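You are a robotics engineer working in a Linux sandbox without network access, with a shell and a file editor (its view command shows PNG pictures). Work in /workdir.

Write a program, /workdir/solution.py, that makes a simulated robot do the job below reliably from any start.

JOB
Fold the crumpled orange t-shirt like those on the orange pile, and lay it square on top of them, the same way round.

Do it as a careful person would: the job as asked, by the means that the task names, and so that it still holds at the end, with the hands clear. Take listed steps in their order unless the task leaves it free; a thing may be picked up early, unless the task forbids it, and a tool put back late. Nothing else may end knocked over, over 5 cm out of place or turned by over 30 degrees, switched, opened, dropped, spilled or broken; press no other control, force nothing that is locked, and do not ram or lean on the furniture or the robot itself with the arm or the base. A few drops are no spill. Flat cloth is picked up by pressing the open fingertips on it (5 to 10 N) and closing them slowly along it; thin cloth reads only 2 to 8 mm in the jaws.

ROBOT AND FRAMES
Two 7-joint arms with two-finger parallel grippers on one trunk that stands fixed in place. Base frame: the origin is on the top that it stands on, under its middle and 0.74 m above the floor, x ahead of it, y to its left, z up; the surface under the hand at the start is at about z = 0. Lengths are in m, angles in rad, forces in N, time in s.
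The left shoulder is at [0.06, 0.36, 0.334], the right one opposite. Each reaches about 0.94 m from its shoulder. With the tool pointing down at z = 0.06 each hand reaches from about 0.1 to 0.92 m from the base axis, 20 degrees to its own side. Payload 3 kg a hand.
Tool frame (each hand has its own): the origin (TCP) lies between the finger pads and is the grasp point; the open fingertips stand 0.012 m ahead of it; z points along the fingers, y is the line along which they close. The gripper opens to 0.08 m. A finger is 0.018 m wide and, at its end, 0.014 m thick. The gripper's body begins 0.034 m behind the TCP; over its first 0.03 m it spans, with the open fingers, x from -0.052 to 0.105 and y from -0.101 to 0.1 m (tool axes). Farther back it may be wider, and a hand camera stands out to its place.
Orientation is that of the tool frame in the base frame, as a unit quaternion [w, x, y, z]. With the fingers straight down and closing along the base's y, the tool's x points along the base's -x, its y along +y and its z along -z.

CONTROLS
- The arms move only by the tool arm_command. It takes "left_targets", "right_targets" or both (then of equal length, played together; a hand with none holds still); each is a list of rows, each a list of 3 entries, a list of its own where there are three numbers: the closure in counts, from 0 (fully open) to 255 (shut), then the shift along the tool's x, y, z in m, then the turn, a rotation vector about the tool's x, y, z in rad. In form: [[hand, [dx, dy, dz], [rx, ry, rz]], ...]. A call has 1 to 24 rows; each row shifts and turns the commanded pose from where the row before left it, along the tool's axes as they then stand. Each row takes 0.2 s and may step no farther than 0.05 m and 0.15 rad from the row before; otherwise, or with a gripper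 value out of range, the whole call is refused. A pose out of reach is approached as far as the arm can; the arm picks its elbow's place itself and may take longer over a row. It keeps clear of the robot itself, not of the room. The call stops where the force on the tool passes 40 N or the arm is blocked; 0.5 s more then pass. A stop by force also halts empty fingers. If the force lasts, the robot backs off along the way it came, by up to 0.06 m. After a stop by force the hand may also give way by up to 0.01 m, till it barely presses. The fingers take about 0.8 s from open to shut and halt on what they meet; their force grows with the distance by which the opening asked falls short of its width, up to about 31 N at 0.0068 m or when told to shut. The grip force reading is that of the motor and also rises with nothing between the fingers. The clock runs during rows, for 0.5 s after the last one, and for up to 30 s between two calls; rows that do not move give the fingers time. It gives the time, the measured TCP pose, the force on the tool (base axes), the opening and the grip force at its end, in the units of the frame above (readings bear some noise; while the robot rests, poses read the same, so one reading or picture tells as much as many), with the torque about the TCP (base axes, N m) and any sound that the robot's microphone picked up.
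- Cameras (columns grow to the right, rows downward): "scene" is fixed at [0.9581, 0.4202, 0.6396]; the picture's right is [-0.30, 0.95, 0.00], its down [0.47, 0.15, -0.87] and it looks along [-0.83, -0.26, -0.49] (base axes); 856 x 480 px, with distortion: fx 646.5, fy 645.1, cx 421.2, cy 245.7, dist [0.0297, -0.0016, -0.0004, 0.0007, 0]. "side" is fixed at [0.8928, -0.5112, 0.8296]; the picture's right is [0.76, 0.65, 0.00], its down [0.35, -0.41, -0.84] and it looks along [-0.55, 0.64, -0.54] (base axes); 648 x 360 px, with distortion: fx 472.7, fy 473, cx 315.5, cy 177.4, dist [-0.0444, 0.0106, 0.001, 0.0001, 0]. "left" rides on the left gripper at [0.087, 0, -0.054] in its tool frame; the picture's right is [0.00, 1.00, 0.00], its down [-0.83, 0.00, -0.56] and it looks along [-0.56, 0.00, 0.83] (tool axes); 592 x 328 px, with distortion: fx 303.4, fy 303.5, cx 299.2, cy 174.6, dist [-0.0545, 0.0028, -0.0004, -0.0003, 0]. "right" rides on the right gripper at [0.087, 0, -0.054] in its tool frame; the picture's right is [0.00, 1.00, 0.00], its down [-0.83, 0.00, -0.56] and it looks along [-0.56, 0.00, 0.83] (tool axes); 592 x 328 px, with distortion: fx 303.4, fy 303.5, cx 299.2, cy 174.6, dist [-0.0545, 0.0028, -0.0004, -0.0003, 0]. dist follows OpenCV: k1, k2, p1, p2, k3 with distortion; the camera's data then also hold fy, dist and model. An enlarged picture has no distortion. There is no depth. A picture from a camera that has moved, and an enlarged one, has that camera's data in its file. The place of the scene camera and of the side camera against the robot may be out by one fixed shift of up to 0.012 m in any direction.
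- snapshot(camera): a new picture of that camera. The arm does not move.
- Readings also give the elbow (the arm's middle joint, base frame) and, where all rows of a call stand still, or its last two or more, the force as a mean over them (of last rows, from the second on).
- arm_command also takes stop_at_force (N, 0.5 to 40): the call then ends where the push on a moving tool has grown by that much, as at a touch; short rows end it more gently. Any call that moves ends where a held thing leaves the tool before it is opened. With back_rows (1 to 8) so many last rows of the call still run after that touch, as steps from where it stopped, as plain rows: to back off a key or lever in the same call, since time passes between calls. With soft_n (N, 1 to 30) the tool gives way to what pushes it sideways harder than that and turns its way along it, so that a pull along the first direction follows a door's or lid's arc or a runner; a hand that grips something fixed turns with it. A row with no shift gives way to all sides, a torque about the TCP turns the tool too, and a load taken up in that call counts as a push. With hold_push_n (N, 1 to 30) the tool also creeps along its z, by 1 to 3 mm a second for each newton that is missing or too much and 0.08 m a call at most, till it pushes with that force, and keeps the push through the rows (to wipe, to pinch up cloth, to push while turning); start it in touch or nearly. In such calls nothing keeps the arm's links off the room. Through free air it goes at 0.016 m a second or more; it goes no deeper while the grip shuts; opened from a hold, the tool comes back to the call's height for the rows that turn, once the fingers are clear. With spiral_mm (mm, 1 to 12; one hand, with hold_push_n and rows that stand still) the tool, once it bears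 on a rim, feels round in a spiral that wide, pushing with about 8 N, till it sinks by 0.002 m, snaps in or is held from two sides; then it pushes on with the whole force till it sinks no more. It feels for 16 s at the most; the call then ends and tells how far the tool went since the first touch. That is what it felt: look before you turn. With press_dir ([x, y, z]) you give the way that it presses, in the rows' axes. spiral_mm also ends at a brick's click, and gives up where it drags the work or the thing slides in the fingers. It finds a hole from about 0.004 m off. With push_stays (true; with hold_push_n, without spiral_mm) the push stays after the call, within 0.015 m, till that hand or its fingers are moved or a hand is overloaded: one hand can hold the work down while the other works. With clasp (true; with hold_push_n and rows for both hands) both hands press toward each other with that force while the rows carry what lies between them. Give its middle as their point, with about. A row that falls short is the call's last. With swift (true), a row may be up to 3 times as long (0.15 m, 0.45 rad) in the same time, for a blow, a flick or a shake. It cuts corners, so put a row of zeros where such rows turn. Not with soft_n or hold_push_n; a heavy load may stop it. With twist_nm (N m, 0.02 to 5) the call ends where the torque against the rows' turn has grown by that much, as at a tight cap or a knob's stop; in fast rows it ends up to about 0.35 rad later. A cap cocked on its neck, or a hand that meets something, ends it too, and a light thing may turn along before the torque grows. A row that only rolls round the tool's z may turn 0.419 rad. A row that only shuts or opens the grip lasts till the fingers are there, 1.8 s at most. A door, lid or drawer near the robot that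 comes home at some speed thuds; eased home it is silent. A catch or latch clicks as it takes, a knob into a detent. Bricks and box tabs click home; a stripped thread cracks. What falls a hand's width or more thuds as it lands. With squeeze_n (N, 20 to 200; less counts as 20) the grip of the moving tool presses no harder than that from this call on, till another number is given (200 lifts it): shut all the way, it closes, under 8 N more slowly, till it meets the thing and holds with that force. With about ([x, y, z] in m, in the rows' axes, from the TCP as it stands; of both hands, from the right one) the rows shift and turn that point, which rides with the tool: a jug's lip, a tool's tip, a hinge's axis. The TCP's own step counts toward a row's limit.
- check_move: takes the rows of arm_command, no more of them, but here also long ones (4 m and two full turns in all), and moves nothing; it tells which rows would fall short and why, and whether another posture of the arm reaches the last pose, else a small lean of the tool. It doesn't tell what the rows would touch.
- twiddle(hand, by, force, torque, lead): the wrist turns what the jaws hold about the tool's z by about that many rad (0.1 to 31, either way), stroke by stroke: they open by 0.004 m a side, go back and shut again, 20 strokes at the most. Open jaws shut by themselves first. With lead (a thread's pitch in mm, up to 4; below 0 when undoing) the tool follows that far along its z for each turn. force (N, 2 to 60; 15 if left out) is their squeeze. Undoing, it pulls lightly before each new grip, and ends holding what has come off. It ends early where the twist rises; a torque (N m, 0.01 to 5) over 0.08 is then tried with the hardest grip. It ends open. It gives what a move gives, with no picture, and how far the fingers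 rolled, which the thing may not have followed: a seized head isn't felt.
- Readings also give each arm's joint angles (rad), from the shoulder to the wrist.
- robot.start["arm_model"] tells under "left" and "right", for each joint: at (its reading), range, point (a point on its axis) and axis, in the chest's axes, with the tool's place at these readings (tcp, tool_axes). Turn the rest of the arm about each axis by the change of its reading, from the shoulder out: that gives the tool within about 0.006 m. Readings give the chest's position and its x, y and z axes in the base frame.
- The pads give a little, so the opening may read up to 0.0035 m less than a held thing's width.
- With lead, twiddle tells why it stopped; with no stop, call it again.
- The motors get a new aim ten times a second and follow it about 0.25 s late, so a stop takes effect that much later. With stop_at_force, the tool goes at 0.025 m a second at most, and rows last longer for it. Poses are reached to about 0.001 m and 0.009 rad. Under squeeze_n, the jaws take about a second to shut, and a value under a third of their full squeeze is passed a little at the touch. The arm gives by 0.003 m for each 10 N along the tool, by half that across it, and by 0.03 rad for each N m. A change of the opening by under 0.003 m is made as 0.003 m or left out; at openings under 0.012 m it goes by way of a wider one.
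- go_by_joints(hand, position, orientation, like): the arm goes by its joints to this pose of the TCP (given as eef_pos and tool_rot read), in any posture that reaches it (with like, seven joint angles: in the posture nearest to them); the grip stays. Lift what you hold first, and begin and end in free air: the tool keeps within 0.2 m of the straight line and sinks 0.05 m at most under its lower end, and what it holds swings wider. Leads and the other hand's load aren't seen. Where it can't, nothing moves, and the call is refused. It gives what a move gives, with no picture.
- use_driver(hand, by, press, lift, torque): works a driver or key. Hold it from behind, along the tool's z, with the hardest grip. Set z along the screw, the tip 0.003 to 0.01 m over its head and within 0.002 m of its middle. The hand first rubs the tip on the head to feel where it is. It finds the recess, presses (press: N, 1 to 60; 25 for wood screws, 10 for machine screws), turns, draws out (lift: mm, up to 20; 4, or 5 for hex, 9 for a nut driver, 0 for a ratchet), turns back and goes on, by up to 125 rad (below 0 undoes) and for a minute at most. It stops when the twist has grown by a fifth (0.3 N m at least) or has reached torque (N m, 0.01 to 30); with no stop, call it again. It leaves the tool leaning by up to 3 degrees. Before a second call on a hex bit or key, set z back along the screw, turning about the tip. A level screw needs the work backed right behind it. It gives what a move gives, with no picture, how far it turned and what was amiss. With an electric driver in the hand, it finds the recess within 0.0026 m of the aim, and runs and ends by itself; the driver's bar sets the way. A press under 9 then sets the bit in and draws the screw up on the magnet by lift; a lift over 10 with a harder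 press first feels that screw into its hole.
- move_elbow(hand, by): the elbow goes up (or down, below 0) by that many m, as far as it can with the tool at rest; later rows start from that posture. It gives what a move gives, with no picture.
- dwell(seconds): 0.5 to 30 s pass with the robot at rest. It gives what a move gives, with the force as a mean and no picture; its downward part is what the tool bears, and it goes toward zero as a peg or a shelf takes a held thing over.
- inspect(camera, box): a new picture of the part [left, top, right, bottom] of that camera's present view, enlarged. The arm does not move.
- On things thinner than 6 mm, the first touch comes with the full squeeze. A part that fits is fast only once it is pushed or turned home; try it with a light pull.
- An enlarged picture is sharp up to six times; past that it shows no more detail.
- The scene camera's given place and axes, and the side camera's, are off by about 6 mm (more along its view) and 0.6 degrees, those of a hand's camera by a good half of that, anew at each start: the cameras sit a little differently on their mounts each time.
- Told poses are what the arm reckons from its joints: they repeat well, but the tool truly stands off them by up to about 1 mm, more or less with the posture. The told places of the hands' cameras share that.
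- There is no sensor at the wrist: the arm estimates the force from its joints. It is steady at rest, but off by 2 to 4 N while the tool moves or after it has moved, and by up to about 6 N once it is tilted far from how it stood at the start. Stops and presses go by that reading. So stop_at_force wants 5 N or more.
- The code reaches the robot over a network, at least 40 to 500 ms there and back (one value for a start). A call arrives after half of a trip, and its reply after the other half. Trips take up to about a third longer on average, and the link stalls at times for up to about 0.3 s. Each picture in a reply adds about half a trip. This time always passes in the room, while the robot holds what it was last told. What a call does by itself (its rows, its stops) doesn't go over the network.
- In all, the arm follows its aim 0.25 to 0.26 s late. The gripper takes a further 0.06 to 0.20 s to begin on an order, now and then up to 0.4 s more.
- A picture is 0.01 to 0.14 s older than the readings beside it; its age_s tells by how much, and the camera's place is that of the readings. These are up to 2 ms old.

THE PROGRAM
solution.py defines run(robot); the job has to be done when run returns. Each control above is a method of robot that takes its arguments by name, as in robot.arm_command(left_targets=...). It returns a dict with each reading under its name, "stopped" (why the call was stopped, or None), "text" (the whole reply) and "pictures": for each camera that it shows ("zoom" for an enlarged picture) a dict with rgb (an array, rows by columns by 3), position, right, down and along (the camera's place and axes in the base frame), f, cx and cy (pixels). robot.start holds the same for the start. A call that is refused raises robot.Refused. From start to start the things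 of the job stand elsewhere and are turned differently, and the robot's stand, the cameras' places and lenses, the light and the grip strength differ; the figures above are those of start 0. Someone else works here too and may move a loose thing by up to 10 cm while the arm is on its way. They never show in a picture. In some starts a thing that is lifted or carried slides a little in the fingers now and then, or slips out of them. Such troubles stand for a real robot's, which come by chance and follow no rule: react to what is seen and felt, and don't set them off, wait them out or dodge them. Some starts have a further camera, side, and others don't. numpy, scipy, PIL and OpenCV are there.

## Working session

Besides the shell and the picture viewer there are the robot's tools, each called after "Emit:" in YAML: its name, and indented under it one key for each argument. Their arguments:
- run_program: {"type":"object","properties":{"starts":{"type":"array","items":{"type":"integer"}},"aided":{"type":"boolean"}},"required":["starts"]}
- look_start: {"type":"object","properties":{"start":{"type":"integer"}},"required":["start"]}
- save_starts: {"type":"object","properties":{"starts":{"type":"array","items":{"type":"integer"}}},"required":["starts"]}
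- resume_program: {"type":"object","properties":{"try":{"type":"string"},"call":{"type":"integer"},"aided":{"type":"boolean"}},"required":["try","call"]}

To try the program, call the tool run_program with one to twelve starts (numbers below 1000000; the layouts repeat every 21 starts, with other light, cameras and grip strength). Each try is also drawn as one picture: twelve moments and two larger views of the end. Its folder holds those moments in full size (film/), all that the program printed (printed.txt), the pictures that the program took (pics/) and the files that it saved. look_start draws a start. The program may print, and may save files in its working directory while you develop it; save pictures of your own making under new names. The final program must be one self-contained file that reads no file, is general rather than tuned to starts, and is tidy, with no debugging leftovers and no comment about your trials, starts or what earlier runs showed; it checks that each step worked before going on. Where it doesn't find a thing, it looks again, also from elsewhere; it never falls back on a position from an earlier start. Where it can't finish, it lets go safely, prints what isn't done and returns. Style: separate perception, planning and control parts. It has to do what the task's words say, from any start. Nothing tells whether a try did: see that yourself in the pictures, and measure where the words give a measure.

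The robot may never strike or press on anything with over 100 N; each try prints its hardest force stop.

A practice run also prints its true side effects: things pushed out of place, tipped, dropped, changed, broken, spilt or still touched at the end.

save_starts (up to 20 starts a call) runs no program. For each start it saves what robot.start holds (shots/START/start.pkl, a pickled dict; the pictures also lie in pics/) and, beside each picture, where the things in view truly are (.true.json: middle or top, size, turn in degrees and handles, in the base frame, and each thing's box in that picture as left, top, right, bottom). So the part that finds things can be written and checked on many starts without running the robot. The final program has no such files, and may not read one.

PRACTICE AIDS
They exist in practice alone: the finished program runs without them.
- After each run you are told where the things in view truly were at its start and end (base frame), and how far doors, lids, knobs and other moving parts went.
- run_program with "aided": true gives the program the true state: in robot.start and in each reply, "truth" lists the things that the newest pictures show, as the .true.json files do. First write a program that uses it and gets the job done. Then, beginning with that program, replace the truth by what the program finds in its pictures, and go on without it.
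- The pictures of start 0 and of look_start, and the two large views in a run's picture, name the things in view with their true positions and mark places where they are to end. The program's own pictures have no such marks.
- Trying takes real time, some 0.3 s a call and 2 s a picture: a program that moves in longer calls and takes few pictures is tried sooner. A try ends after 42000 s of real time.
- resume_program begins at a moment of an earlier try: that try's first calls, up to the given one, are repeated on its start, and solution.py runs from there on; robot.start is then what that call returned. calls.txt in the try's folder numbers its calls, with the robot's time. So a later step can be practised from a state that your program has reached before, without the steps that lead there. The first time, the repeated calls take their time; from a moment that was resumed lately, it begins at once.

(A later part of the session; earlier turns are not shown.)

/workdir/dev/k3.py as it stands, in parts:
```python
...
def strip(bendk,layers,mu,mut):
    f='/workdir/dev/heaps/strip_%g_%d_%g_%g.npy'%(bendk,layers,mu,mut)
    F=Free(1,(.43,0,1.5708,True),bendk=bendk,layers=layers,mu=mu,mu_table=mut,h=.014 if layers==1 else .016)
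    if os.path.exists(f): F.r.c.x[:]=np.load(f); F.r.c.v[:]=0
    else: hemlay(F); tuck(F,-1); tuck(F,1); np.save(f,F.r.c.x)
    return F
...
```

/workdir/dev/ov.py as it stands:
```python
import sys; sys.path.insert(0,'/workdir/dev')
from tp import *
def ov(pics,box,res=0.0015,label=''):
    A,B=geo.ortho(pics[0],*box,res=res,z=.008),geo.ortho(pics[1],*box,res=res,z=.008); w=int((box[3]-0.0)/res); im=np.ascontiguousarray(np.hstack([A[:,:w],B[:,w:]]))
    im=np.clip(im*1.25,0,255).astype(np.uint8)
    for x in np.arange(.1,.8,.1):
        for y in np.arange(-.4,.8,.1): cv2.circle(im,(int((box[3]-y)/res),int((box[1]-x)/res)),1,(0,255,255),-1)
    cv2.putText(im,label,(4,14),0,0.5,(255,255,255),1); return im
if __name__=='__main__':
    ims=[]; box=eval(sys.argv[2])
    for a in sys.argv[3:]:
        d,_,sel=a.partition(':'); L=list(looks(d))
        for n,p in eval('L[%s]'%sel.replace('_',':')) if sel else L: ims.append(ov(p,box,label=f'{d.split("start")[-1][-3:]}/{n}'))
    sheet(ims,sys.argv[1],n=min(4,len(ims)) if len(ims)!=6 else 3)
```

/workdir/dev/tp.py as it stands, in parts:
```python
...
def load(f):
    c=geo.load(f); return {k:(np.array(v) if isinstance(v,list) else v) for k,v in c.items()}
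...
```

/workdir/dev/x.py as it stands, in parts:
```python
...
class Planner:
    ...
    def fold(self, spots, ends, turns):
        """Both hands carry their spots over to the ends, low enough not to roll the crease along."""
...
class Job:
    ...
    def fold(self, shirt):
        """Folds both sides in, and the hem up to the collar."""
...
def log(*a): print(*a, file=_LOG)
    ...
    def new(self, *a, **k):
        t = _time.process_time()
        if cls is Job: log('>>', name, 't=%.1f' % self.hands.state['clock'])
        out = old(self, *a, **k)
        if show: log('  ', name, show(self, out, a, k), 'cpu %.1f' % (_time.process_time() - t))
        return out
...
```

View /workdir/pics/o.png

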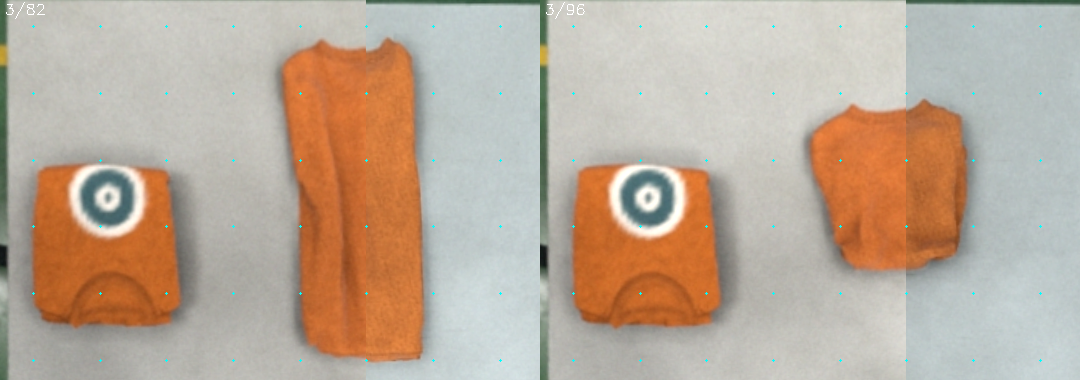

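```bash
cd /workdir
cat dev/tp.py | head -20; for s in 0 1 3 9 11 12 4; do echo "== $s"; grep -E "spread|>> (untangle|fold_side)|trail length" runs/009_start$s/log.txt 2>/dev/null | cut -c1-130; done; python3 dev/ov.py pics/o.png "(.10,.76,-.42,.42)" runs/009_start0 runs/009_start1
```

```text
import sys,glob,os,re,time; sys.path.insert(0,'/workdir/dev')
import geo
exec(open('/workdir/src/a_head.py').read()+open('/workdir/src/b_percept.py').read())
def load(f):
    c=geo.load(f); return {k:(np.array(v) if isinstance(v,list) else v) for k,v in c.items()}
BOX=(0.06,0.76,-0.45,0.45)
def px(p,box=BOX): return (int((box[3]-p[1])/0.002),int((box[1]-p[0])/0.002))
def draw(pics,S=None,pile=None,box=BOX,label=''):
    A,B=geo.ortho(pics[0],*box,res=0.002,z=.005),geo.ortho(pics[1],*box,res=0.002,z=.005); w=A.shape[1]//2; im=np.ascontiguousarray(np.hstack([A[:,:w],B[:,w:]]))
    if pile is not None: cv2.polylines(im,[np.array([px(pile.point(a*pile.size[0]/2,b*pile.size[1]/2),box) for a,b in((1,1),(1,-1),(-1,-1),(-1,1))])],True,(0,255,255),1)
    if S is not None:
        cv2.polylines(im,[np.array([px(p,box) for p in creased(S.lie,SHIRT.samples(300))])],True,(0,0,255),1)
        for name in('hem','sleeve'):
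            for sg in(1,-1):
                c=S.corner(name,sg); col=(0,255,0) if c.doubt<5 else (255,0,0); cv2.circle(im,px(c.point,box),4,col,1); cv2.putText(im,name[0]+('?' if not S.left else 'L' if sg==S.left else 'R'),px(c.point-c.inward*.03,box),0,.45,col,1)
        label+=' mis %.1f un %.0f loss %.0f A %.2f'%(S.misfit*1e3,S.unevenness()*1e3,S.lie[5]*1e3,S.region.area/SHIRT.area)
    cv2.putText(im,label,(4,14),0,0.45,(255,255,255),1); return im
def sheet(ims,f,n=4):
    ims=ims+[ims[0]*0]*(-len(ims)%n); cv2.imwrite(f,np.vstack([np.hstack(ims[i:i+n]) for i in range(0,len(ims),n)])[:,:,::-1])
def looks(d):
== 0
>> untangle t=4.5
   trail length 0.445 tail [0.391, -0.173] cpu 1.0
   trail length 0.399 tail [0.399, -0.219] cpu 1.0
   trail length 0.465 tail [0.447, -0.152] cpu 1.2
   spread {'left': [0.447, -0.152]} (Hold(span=0.55, depth=0.3, leftmost=0.3, drift=0.0),) cpu 0.0
>> untangle t=91.6
   trail length 0.479 tail [0.505, -0.149] cpu 0.7
   trail length 0.396 tail [0.413, -0.221] cpu 0.6
   trail length 0.351 tail [0.434, -0.267] cpu 0.8
   trail length 0.368 tail [0.504, -0.268] cpu 0.9
   spread {'left': [0.504, -0.268]} (Hold(span=0.55, depth=0.3, leftmost=0.3, drift=0.0),) cpu 0.0
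   spread {'left': [0.528, -0.182], 'right': [0.604, -0.221]} (Hold(span=0.312, depth=0.45, leftmost=0.27, drift=0.0),) cpu 0.0
== 1
>> untangle t=1.8
   trail length 0.453 tail [0.4, -0.165] cpu 0.9
   trail length 0.361 tail [0.346, -0.271] cpu 0.9
   trail length 0.421 tail [0.376, -0.199] cpu 1.2
   trail length 0.514 tail [0.376, -0.105] cpu 1.5
   spread {'left': [0.376, -0.105]} (Hold(span=0.55, depth=0.3, leftmost=0.3, drift=0.0),) cpu 0.0
   spread {'left': [0.295, -0.112], 'right': [0.606, -0.267]} (Hold(span=0.33, depth=0.49, leftmost=0.24, drift=-0.1),) cpu 0.0
>> untangle t=133.3
   trail length 0.525 tail [0.46, -0.094] cpu 0.8
   trail length 0.500 tail [0.392, -0.119] cpu 0.6
   spread {'left': [0.392, -0.119]} (Hold(span=0.55, depth=0.3, leftmost=0.3, drift=0.0),) cpu 0.0
   spread {'left': [0.599, 0.235], 'right': [0.329, 0.148]} (Hold(span=0.33, depth=0.49, leftmost=0.24, drift=-0.1),) cpu 0.0
== 3
>> untangle t=1.6
   trail length 0.412 tail [0.368, -0.217] cpu 1.0
   trail length 0.415 tail [0.35, -0.216] cpu 1.2
   trail length 0.520 tail [0.381, -0.105] cpu 1.2
   spread {'left': [0.381, -0.105]} (Hold(span=0.55, depth=0.3, leftmost=0.3, drift=0.0),) cpu 0.0
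   spread {'left': [0.319, 0.114], 'right': [0.274, -0.178]} (Hold(span=0.312, depth=0.45, leftmost=0.27, drift=0.0),) cpu 0.0
>> fold_side t=113.9
>> fold_side t=142.9
== 9
== 11
>> untangle t=1.7
   trail length 0.455 tail [0.402, -0.235] cpu 1.1
   trail length 0.462 tail [0.426, -0.226] cpu 1.1
   trail length 0.475 tail [0.383, -0.217] cpu 1.1
   spread {'left': [0.383, -0.217]} (Hold(span=0.55, depth=0.3, leftmost=0.3, drift=0.0),) cpu 0.0
   spread {'left': [0.599, 0.118], 'right': [0.308, -0.038]} (Hold(span=0.33, depth=0.49, leftmost=0.24, drift=0.1),) cpu 0.0
>> untangle t=99.8
>> untangle t=99.8
>> untangle t=99.8
>> untangle t=99.8
>> untangle t=99.8
>> untangle t=99.8
>> untangle t=99.8
>> untangle t=99.8
>> untangle t=99.8
>> untangle t=99.8
>> untangle t=99.8
>> untangle t=99.8
>> untangle t=99.8
>> untangle t=99.8
>> untangle t=99.8
>> untangle t=99.8
>> untangle t=99.8
>> untangle t=99.8
== 12
>> untangle t=1.7
   trail length 0.470 tail [0.418, -0.147] cpu 0.9
   trail length 0.511 tail [0.452, -0.106] cpu 1.0
   spread {'left': [0.452, -0.106]} (Hold(span=0.55, depth=0.3, leftmost=0.3, drift=0.0),) cpu 0.0
   spread {'left': [0.599, 0.292], 'right': [0.321, -0.101]} (Hold(span=0.47, depth=0.353, leftmost=0.27, drift=0.0),) cpu 0.0
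   spread {'left': [0.66, 0.231], 'right': [0.655, -0.237]} (Hold(span=0.47, depth=0.353, leftmost=0.27, drift=0.0),) cpu 0.0
   spread {'left': [0.334, 0.137], 'right': [0.326, -0.165]} (Hold(span=0.312, depth=0.45, leftmost=0.27, drift=0.0),) cpu 0.0
>> fold_side t=136.4
>> fold_side t=163.2
== 4
>> untangle t=2.0
   trail length 0.466 tail [0.377, -0.217] cpu 0.8
   trail length 0.486 tail [0.472, -0.196] cpu 0.9
   trail length 0.481 tail [0.416, -0.199] cpu 1.0
   spread {'left': [0.416, -0.199]} (Hold(span=0.55, depth=0.3, leftmost=0.3, drift=0.0),) cpu 0.0
   spread {'left': [0.607, 0.137], 'right': [0.334, -0.025]} (Hold(span=0.33, depth=0.49, leftmost=0.24, drift=0.1),) cpu 0.0
>> untangle t=104.5
>> untangle t=104.5
>> untangle t=104.5
>> untangle t=104.5
>> untangle t=104.5
>> untangle t=104.5
>> untangle t=104.5
>> untangle t=104.5
>> untangle t=104.5
>> untangle t=104.5
>> untangle t=104.5
>> untangle t=104.5
>> untangle t=104.5
>> untangle t=104.5
>> untangle t=104.5
>> untangle t=104.5
>> untangle t=104.5
   trail length 0.511 tail [0.399, -0.166] cpu 0.8
   trail length 0.504 tail [0.436, -0.173] cpu 1.0
   spread {'left': [0.436, -0.173]} (Hold(span=0.55, depth=0.3, leftmost=0.3, drift=0.0),) cpu 0.0
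   spread {'left': [0.607, 0.156], 'right': [0.317, 0.019]} (Hold(span=0.33, depth=0.49, leftmost=0.24, drift=0.1),) cpu 0.0
```

View /workdir/pics/o.png

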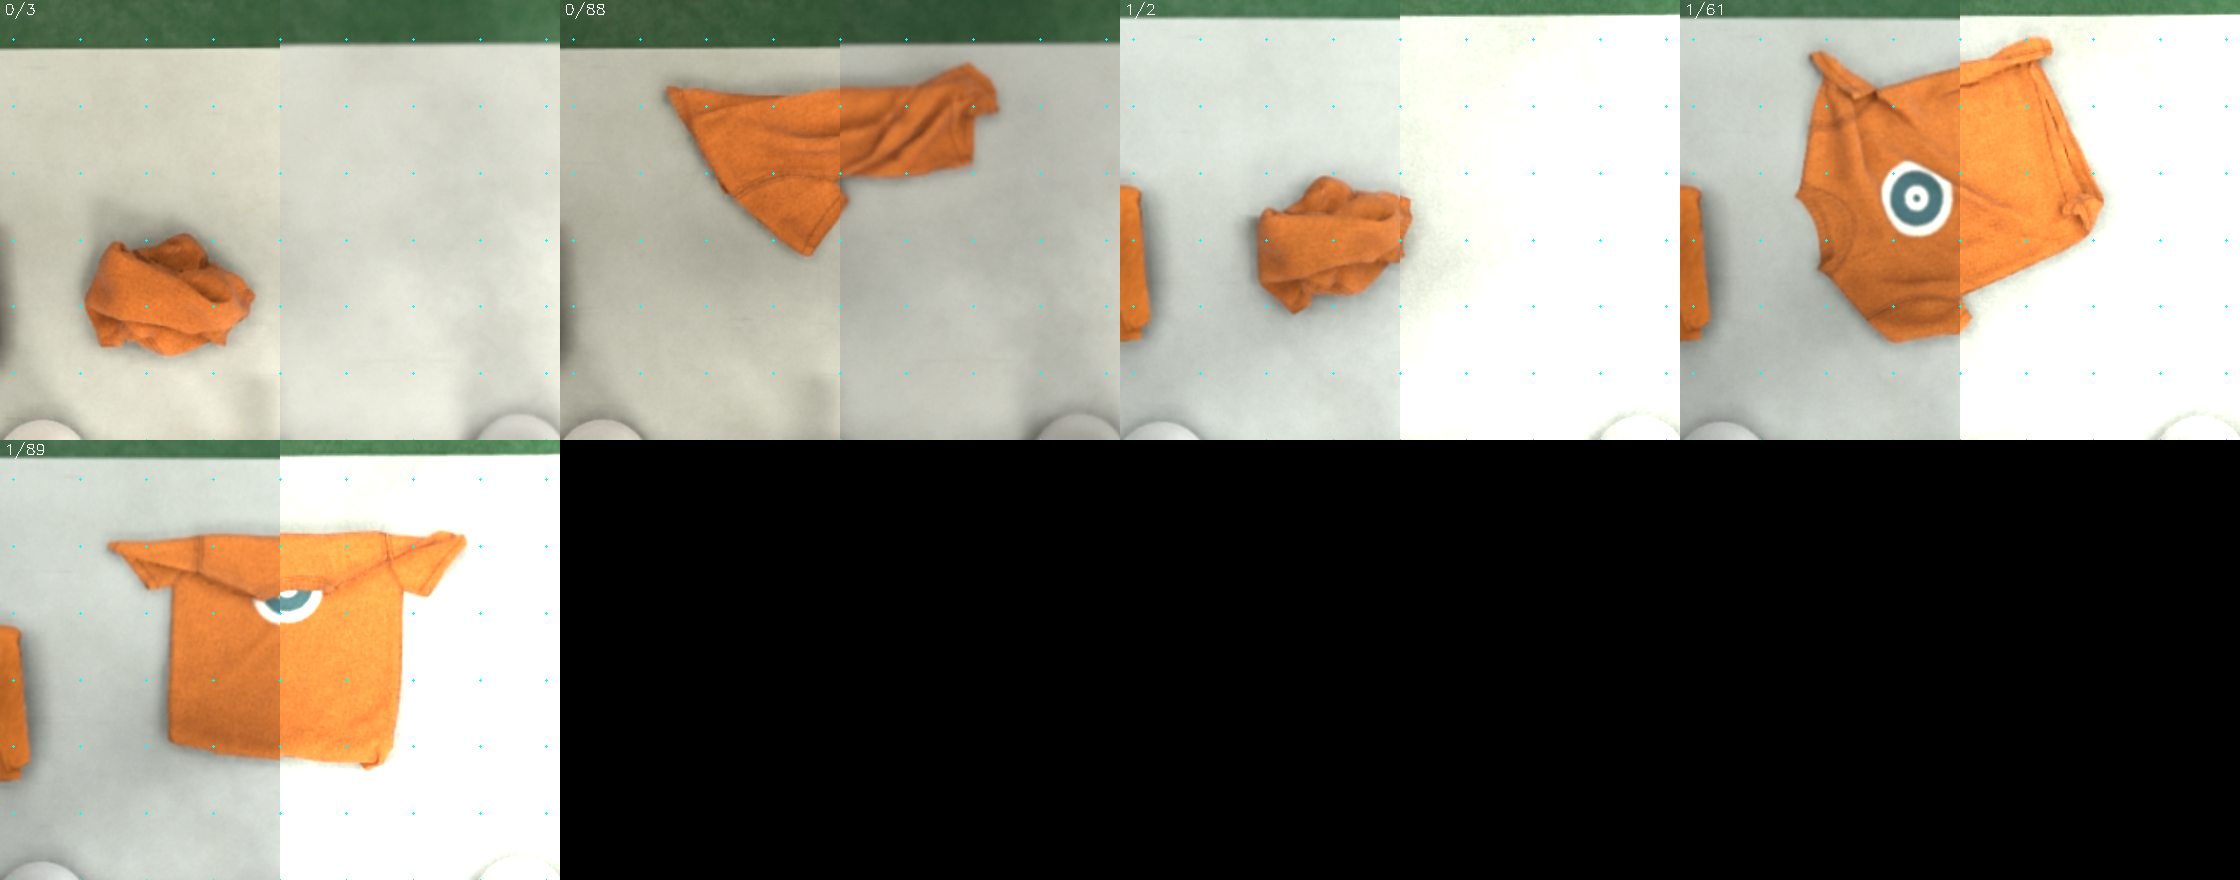

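```bash
cd /workdir; sed -n 20,40p dev/tp.py; for s in 0 1; do ls runs/009_start$s/pics/*_left.png | xargs -n1 basename | tr '\n' ' '; echo; grep -E "spread|>> (untangle|fold_side|survey)|trail length|__init__" runs/009_start$s/log.txt | cut -c1-200; done
```

```text
def looks(d):
    for f in sorted(glob.glob(d+'/pics/*_left.png')):
        n=int(os.path.basename(f)[:3]); g=f'{d}/pics/{n+1:03d}_right.png'
        if n and os.path.exists(g):
            p=[load(f),load(g)]
            if min(c['position'][2] for c in p)>0.5: yield n,p
if __name__=='__main__':
    ims=[]
    for d in sys.argv[2:]:
        pile=None
        for n,pics in looks(d):
            t=time.time(); v=View(pics); r=find_pile(v); pile=r[0] if r else pile; t1=time.time()
            sh=find_shirt(v,pile or Box(np.array([.35,.6]),0,np.array([.25,.25]))); t2=time.time(); S=Shirt(*sh) if sh else None
            print(d[-8:],n,r and (r[0].centre.round(3),round(np.degrees(r[0].angle),1),r[0].size.round(3)),'%.2f %.2f %.2f'%(t1-t,t2-t1,time.time()-t2))
            if sh and sh[0].area>.035 or not sh: ims.append(draw(pics,S,pile,label=f'{d.split("start")[-1][-3:]}/{n}'))
    sheet(ims,sys.argv[1])
000_left.png 003_left.png 012_left.png 020_left.png 029_left.png 042_left.png 051_left.png 060_left.png 068_left.png 076_left.png 088_left.png 
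>> survey t=0.0
>> untangle t=4.5
   trail length 0.445 tail [0.391, -0.173] cpu 1.0
   trail length 0.399 tail [0.399, -0.219] cpu 1.0
   trail length 0.465 tail [0.447, -0.152] cpu 1.2
   spread {'left': [0.447, -0.152]} (Hold(span=0.55, depth=0.3, leftmost=0.3, drift=0.0),) cpu 0.0
>> survey t=86.6
>> untangle t=91.6
   trail length 0.479 tail [0.505, -0.149] cpu 0.7
   trail length 0.396 tail [0.413, -0.221] cpu 0.6
   trail length 0.351 tail [0.434, -0.267] cpu 0.8
   trail length 0.368 tail [0.504, -0.268] cpu 0.9
   spread {'left': [0.504, -0.268]} (Hold(span=0.55, depth=0.3, leftmost=0.3, drift=0.0),) cpu 0.0
>> survey t=196.4
   __init__ area 0.40 open 0 misfit 4.3 uneven 33 left 0 teal 0.0000 lie [0.75, -0.2, 0.32, -0.26, -0.11, 0.12, 0.01, -0.08] [('h', 1, [0.516, -0.194], 2.4), ('h', -1, [0.596, -0.236], 0.6), ('s', 1, 
   spread {'left': [0.528, -0.182], 'right': [0.604, -0.221]} (Hold(span=0.312, depth=0.45, leftmost=0.27, drift=0.0),) cpu 0.0
000_left.png 002_left.png 010_left.png 019_left.png 027_left.png 036_left.png 049_left.png 061_left.png 069_left.png 076_left.png 089_left.png 
>> survey t=0.0
>> untangle t=1.8
   trail length 0.453 tail [0.4, -0.165] cpu 0.9
   trail length 0.361 tail [0.346, -0.271] cpu 0.9
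   trail length 0.421 tail [0.376, -0.199] cpu 1.2
   trail length 0.514 tail [0.376, -0.105] cpu 1.5
   spread {'left': [0.376, -0.105]} (Hold(span=0.55, depth=0.3, leftmost=0.3, drift=0.0),) cpu 0.0
>> survey t=103.5
   __init__ area 0.67 open 0 misfit 2.7 uneven 72 left 0 teal 0.0000 lie [0.53, -0.15, 5.45, 0.83, 0.08, 0.04, 0.02, -0.02] [('h', 1, [0.618, -0.286], 0.1), ('h', -1, [0.31, 0.02], 26.9), ('s', 1, [0.
   spread {'left': [0.295, -0.112], 'right': [0.606, -0.267]} (Hold(span=0.33, depth=0.49, leftmost=0.24, drift=-0.1),) cpu 0.0
>> survey t=133.3
   __init__ area 0.78 open 0 misfit 11.5 uneven 130 left -1 teal 0.0033 lie [0.53, 0.02, 5.01, 1.46, 0.13, -0.0, 0.0, 0.0] [('h', 1, [0.59, -0.154], 25.2), ('h', -1, [0.468, 0.242], 12.5), ('s', 1, [0
>> untangle t=133.3
   trail length 0.525 tail [0.46, -0.094] cpu 0.8
   trail length 0.500 tail [0.392, -0.119] cpu 0.6
   spread {'left': [0.392, -0.119]} (Hold(span=0.55, depth=0.3, leftmost=0.3, drift=0.0),) cpu 0.0
>> survey t=202.6
   __init__ area 0.71 open 0 misfit 2.7 uneven 134 left 1 teal 0.0010 lie [0.29, 0.0, 4.64, 1.65, 0.33, 0.0, -0.01, 0.07] [('h', 1, [0.278, -0.162], 4.0), ('h', -1, [0.316, 0.166], 2.3), ('s', 1, [0.6
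   spread {'left': [0.599, 0.235], 'right': [0.329, 0.148]} (Hold(span=0.33, depth=0.49, leftmost=0.24, drift=-0.1),) cpu 0.0
```

```bash
cd /workdir; python3 dev/tp.py pics/o.png runs/009_start3 runs/009_start12 runs/009_start11 runs/009_start4 >/dev/null; python3 -c "
from PIL import Image; im=Image.open('/workdir/pics/o.png'); print(im.size)"
```

```text
(1800, 3150)
```

View /workdir/pics/o.png

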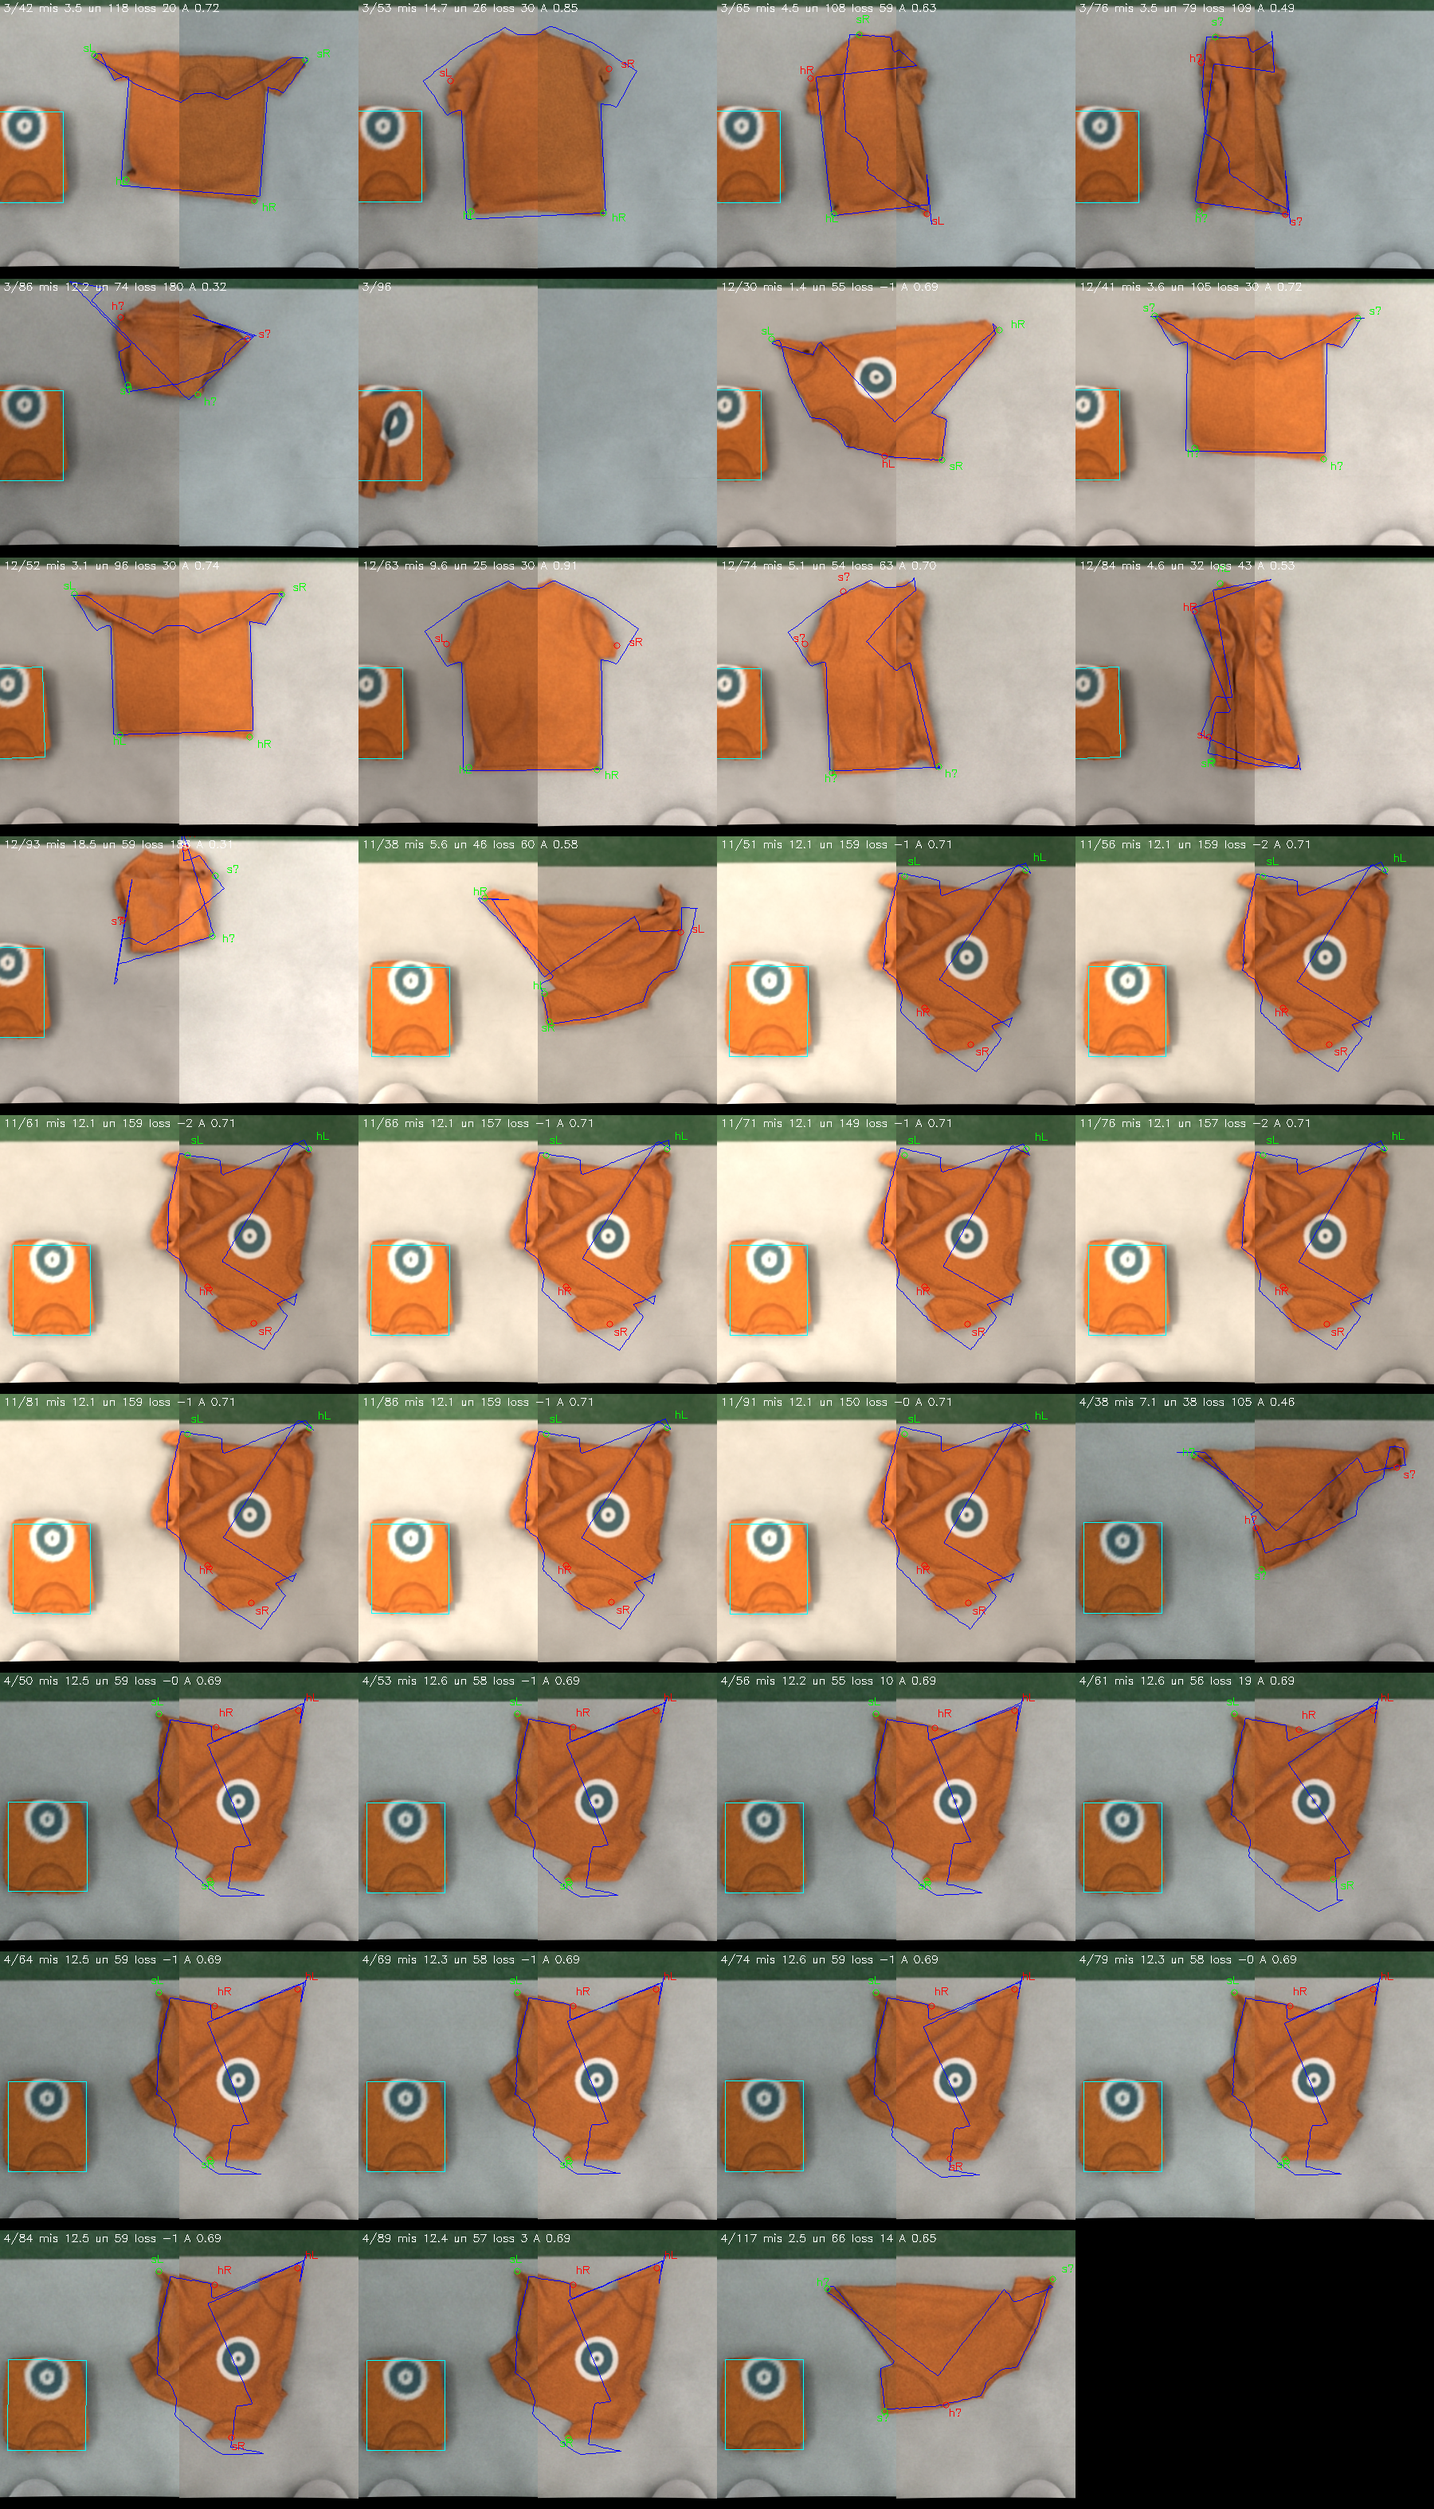

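```bash
cd /workdir; python3 - <<'EOF'
from PIL import Image, ImageDraw
L=[('0',['012','020','029','051','060','068','076']),('1',['010','019','027','036','069']),('3',None),('11',None)]
import glob,json,os
ims=[]
for s,ns in L:
    for f in sorted(glob.glob(f'runs/009_start{s}/pics/*_left.png')):
        j=json.load(open(f[:-3]+'json')); p=j['position']
        n=int(os.path.basename(f)[:3])
        if n and p[1]>0.3 and len(ims)<20:
            m=Image.open(f).convert('RGB').resize((444,246)); ImageDraw.Draw(m).text((3,3),f'{s}/{n}',fill=(255,255,0)); ims.append(m)
W=Image.new('RGB',(444*4,246*((len(ims)+3)//4)))
for i,m in enumerate(ims): W.paste(m,((i%4)*444,(i//4)*246))
W.save('pics/o.png')
EOF
```

```text
(no output)
```

View /workdir/pics/o.png

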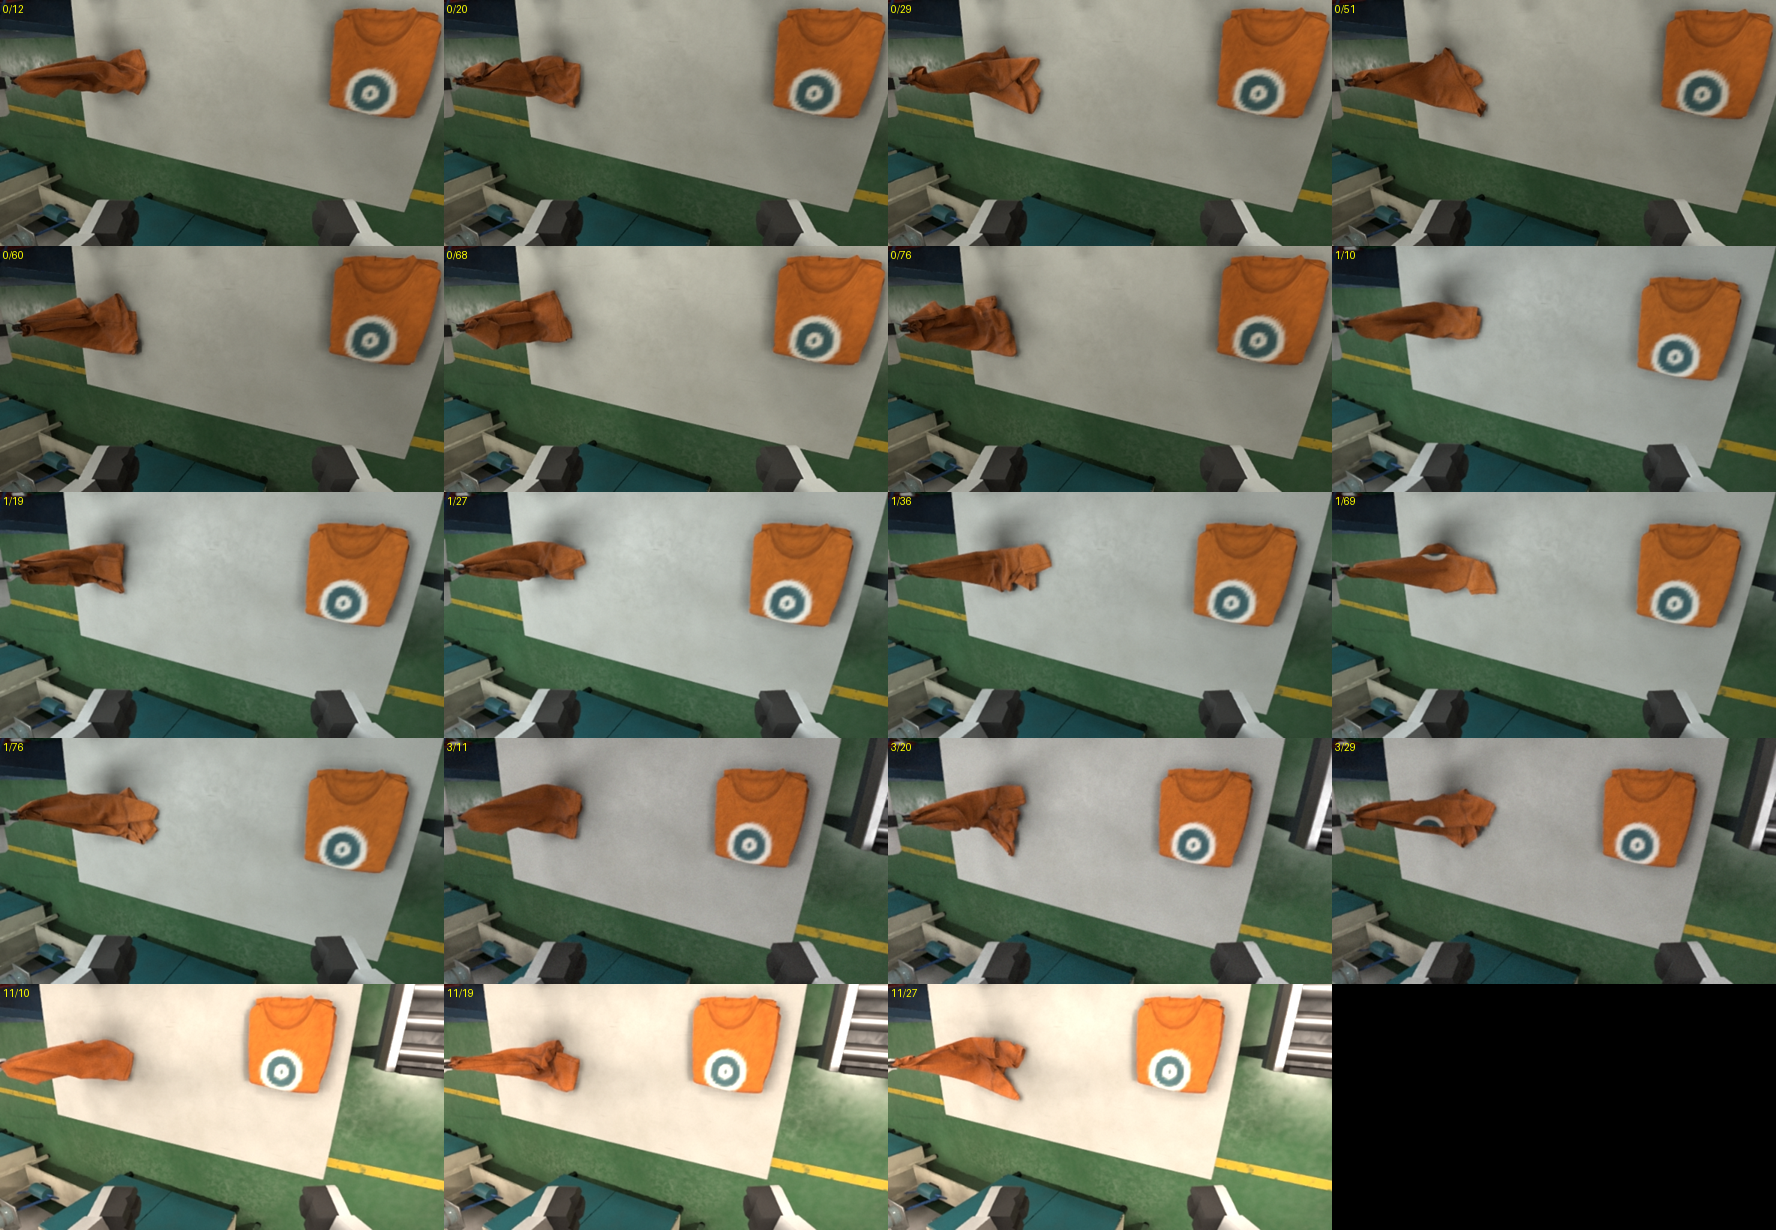

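```bash
cd /workdir; python3 - <<'EOF'
import re,glob
for f in sorted(glob.glob('runs/00[789]_start*/log.txt')):
    L=open(f).read().split('\n'); out=[]; w=None
    for i,l in enumerate(L):
        if 'hold_push_n' in l:
            w=[ (x.strip()[0],re.search(r'w=([\d.]+)',x).group(1)[3:]) for x in L[i+1:i+3] if re.search(r'w=([\d.]+)',x)]
            if len(w)==2 or w[0][0]=='l': out.append('pinch'+''.join(a+b+' ' for a,b in w))
        m=re.search(r'trail length ([\d.]+)',l)
        if m: out.append(f'[{w[0][1]}>{m.group(1)}]')
        m=re.search(r'area ([\d.]+) open (\d) misfit ([\d.]+)',l)
        if m and (not out or out[-1][:5]!='A'+m.group(1)): out.append('A'+m.group(1)+'/'+m.group(3))
        m=re.search(r'short by ([\d.]+)',l)
        if m: out.append('short'+m.group(1))
    print(f[5:-8],' '.join(out)[:600])
EOF
```

```text
007_start1 pinchl087  pinchl068  pinchl040  A0.39/8.1 pinchl037 
007_start11 
007_start12 pinchl042  A0.58/8.1 pinchl034  A0.39/3.4 pinchl042 r046  A0.65/7.8 pinchl046 r038  A0.81/9.5 pinchl084 
007_start3 pinchl046  A0.62/6.0 pinchl042  A0.60/5.6 pinchl034 r046  A0.74/5.1 pinchl036 r201  A0.83/6.8 pinchl032 r040  A0.90/10.9 pinchl040 r040 
007_start4 pinchl047  A0.63/3.6 pinchl047 r036  A0.65/10.6 pinchl040  A0.51/4.1 pinchl041 r047  A0.80/8.4 pinchl063 
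007_start9 pinchl048  A0.62/3.1 pinchl072 r078  A0.63/8.5 pinchl063  A0.62/5.5 pinchl033 r036  A0.83/7.1 pinchl036 r036  A0.87/12.5 pinchl042 r033 
008_start0 
008_start1 
008_start2 
008_start20 
009_start0 [063>0.445] [048>0.399] [043>0.465] pinchl043  short0.070 [044>0.479] [041>0.396] [063>0.351] [043>0.368] pinchl043  short0.086 A0.40/4.3 pinchl034 r044  short0.179
009_start1 [065>0.453] [084>0.361] [043>0.421] [043>0.514] pinchl037  short0.000 A0.67/2.7 pinchl040 r034  short0.000 A0.78/11.5 [047>0.525] [043>0.500] pinchl040  short0.031 A0.71/2.7 pinchl040 r071  short0.020
009_start11 [043>0.455] [039>0.462] [039>0.475] pinchl043  short0.130 A0.58/5.6 pinchl047 r047  short0.000 A0.71/12.1
009_start12 [076>0.470] [042>0.511] pinchl046  short0.000 A0.69/1.4 pinchl038 r046  short0.000 A0.72/3.6 pinchl049 r046  short0.000 A0.74/3.1 pinchl034 r042  short0.021 A0.91/9.6 pinchl042 r072  pinchl072 r038  pinchl042 r042  pinchl053 
009_start3 [070>0.412] [042>0.415] [039>0.520] pinchl033  short0.019 A0.72/3.5 pinchl072 r112  short0.000 A0.85/14.7 pinchl046 r046  pinchl043 r067  pinchl053 r065  pinchl029 r034 
009_start4 [067>0.466] [038>0.486] [040>0.481] pinchl041  short0.019 A0.46/7.1 pinchl040 r041  short0.000 A0.69/12.5 [052>0.511] [045>0.504] pinchl040  short0.000 A0.65/2.5 pinchl038 r043  short0.000
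```

```bash
cd /workdir; python3 - <<'EOF'
import re,glob
for f in sorted(glob.glob('runs/007_start*/log.txt')):
    L=open(f).read().split('\n'); out=[]
    for i,l in enumerate(L):
        if 'hold_push_n' in l:
            w=[ (x.strip()[0],re.search(r'w=([\d.]+)',x).group(1)[3:]) for x in L[i+1:i+3] if re.search(r'w=([\d.]+)',x)]
            out.append('t'+re.search(r't=(\d+)',l).group(1)+':'+'+'.join(a+b for a,b in w))
        m=re.search(r'area ([\d.]+) open (\d) misfit ([\d.]+)',l)
        if m and (not out or out[-1][:5]!='A'+m.group(1)): out.append('A'+m.group(1)+'/'+m.group(3))
    print(f[5:-8],' '.join(out)[:600])
EOF
grep -n "def untangle" -A22 runs/007_start3/solution.py; grep -n "def lay_again" -A25 runs/007_start3/solution.py;  python3 dev/tp.py pics/o.png runs/007_start3 runs/007_start4 runs/007_start9 runs/007_start12 >/dev/null; python3 -c "
from PIL import Image; im=Image.open('/workdir/pics/o.png'); print(im.size); im.resize((im.width*2//3,im.height*2//3)).save('/workdir/pics/o.png')"
```

```text
007_start1 t11:r068 t25:r077 t40:l087 t66:r074 t80:r077 t96:l068 t121:r105 t135:r084 t150:l040 A0.39/8.1 t176:r127 t191:r047 t206:l037
007_start11 
007_start12 t22:r080 t35:r084 t47:l042 A0.58/8.1 t76:r084 t90:r046 t103:l034 A0.39/3.4 t128:l042+r046 A0.65/7.8 t152:l046+r038 A0.81/9.5 t178:r049 t197:r046 t214:l084
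007_start3 t9:r076 t26:r048 t43:l046 A0.62/6.0 t66:r085 t80:r037 t96:l042 A0.60/5.6 t134:l034+r046 A0.74/5.1 t157:l036+r201 A0.83/6.8 t186:l032+r040 A0.90/10.9 t213:l040+r040
007_start4 t11:r076 t31:r054 t43:l047 A0.63/3.6 t66:l047+r036 A0.65/10.6 t99:r036 t115:r049 t128:l040 A0.51/4.1 t159:l041+r047 A0.80/8.4 t194:r058 t207:r040 t225:l063
007_start9 t13:r075 t27:r039 t42:l048 A0.62/3.1 t64:l072+r078 A0.63/8.5 t89:r057 t104:r039 t121:l063 A0.62/5.5 t156:l033+r036 A0.83/7.1 t186:l036+r036 A0.87/12.5 t223:l042+r033
1048:    def untangle(self, region):
1049-        """Whatever it hangs from, the lowest point of a shirt is a corner. Twice over, that gives
1050-        two corners far apart, by which it is laid down with a single crease.
1051-        """
1052-        spread = np.linalg.eigh(np.cov(region.points.T))[1][:, 1]
1053-        end = region.farthest(spread * -np.sign(spread[1]))
1054-        spot = Spot(end + 0.025 * region.inward(end), region.inward(end), opening=OPEN)
1055-        for let_go in (True, False):
1056-            route = self.fitted(self.planner.trail(spot, let_go))
1057-            self.take(route, ['right'])
1058-            self.hands.follow(route.stage('lay', 'leave'))
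1059-            spot = self.trailing_end()
1060-        self.hands.require_hold(['right'])
1061-        held = self.hands.places['right']
1062-        length = held[2] + np.linalg.norm(held[:2] - spot.point)
1063-        hold = Hold(span=np.clip(0.85 * length, 0.28, 0.47), taut=0.6, depth=0.27, leftmost=0.3)
1064-        self.hang_and_lay(self.fitted(self.planner.spread({'left': spot}, self.hands.places, hold)), ['left'], hold)
1065-
1066-    def hang_and_lay(self, route, sides, hold):
1067-        self.take(route, sides)
1068-        route.widen(self.hands.stretch(hold.taut) - 0.012 - hold.span)
1069-        self.lay(route)
1070-
1076:    def lay_again(self, shirt):
1077-        """Lays the shirt down by the best pair of its corners that can be taken. Tells whether there was one."""
1078-        if not shirt.open and shirt.misfit > 0.008:
1079-            return False
1080-        for corners, hold in corner_pairs(shirt):
1081-            spots = {side: Spot.at_corner(corner.point, corner.inward) for side, corner in corners.items()}
1082-            route = self.planner.spread(spots, self.hands.places, hold)
1083-            if self.hands.fit(route, self.pile):
1084-                self.hang_and_lay(route, SIDES, hold)
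1085-                return True
1086-        return False
1087-
1088-    # ---- folding it
1089-
1090-    def carry(self, routes):
1091-        """Follows the first of some routes that the arms can follow, from the pinch to its end."""
1092-        route = next((route for route in routes if self.hands.fit(route, self.pile)), None)
1093-        if not route:
1094-            raise Mishap('the arms cannot follow the route')
1095-        self.take(route, SIDES)
1096-        self.lay(route)
1097-
1098-    def fold_side(self, shirt, sign, widths):
1099-        """Folds a side in, to reach so far from the shirt's middle at the hem and at the sleeve.
1100-
1101-        Gives how far it reaches there in the end.
(1800, 1750)
```

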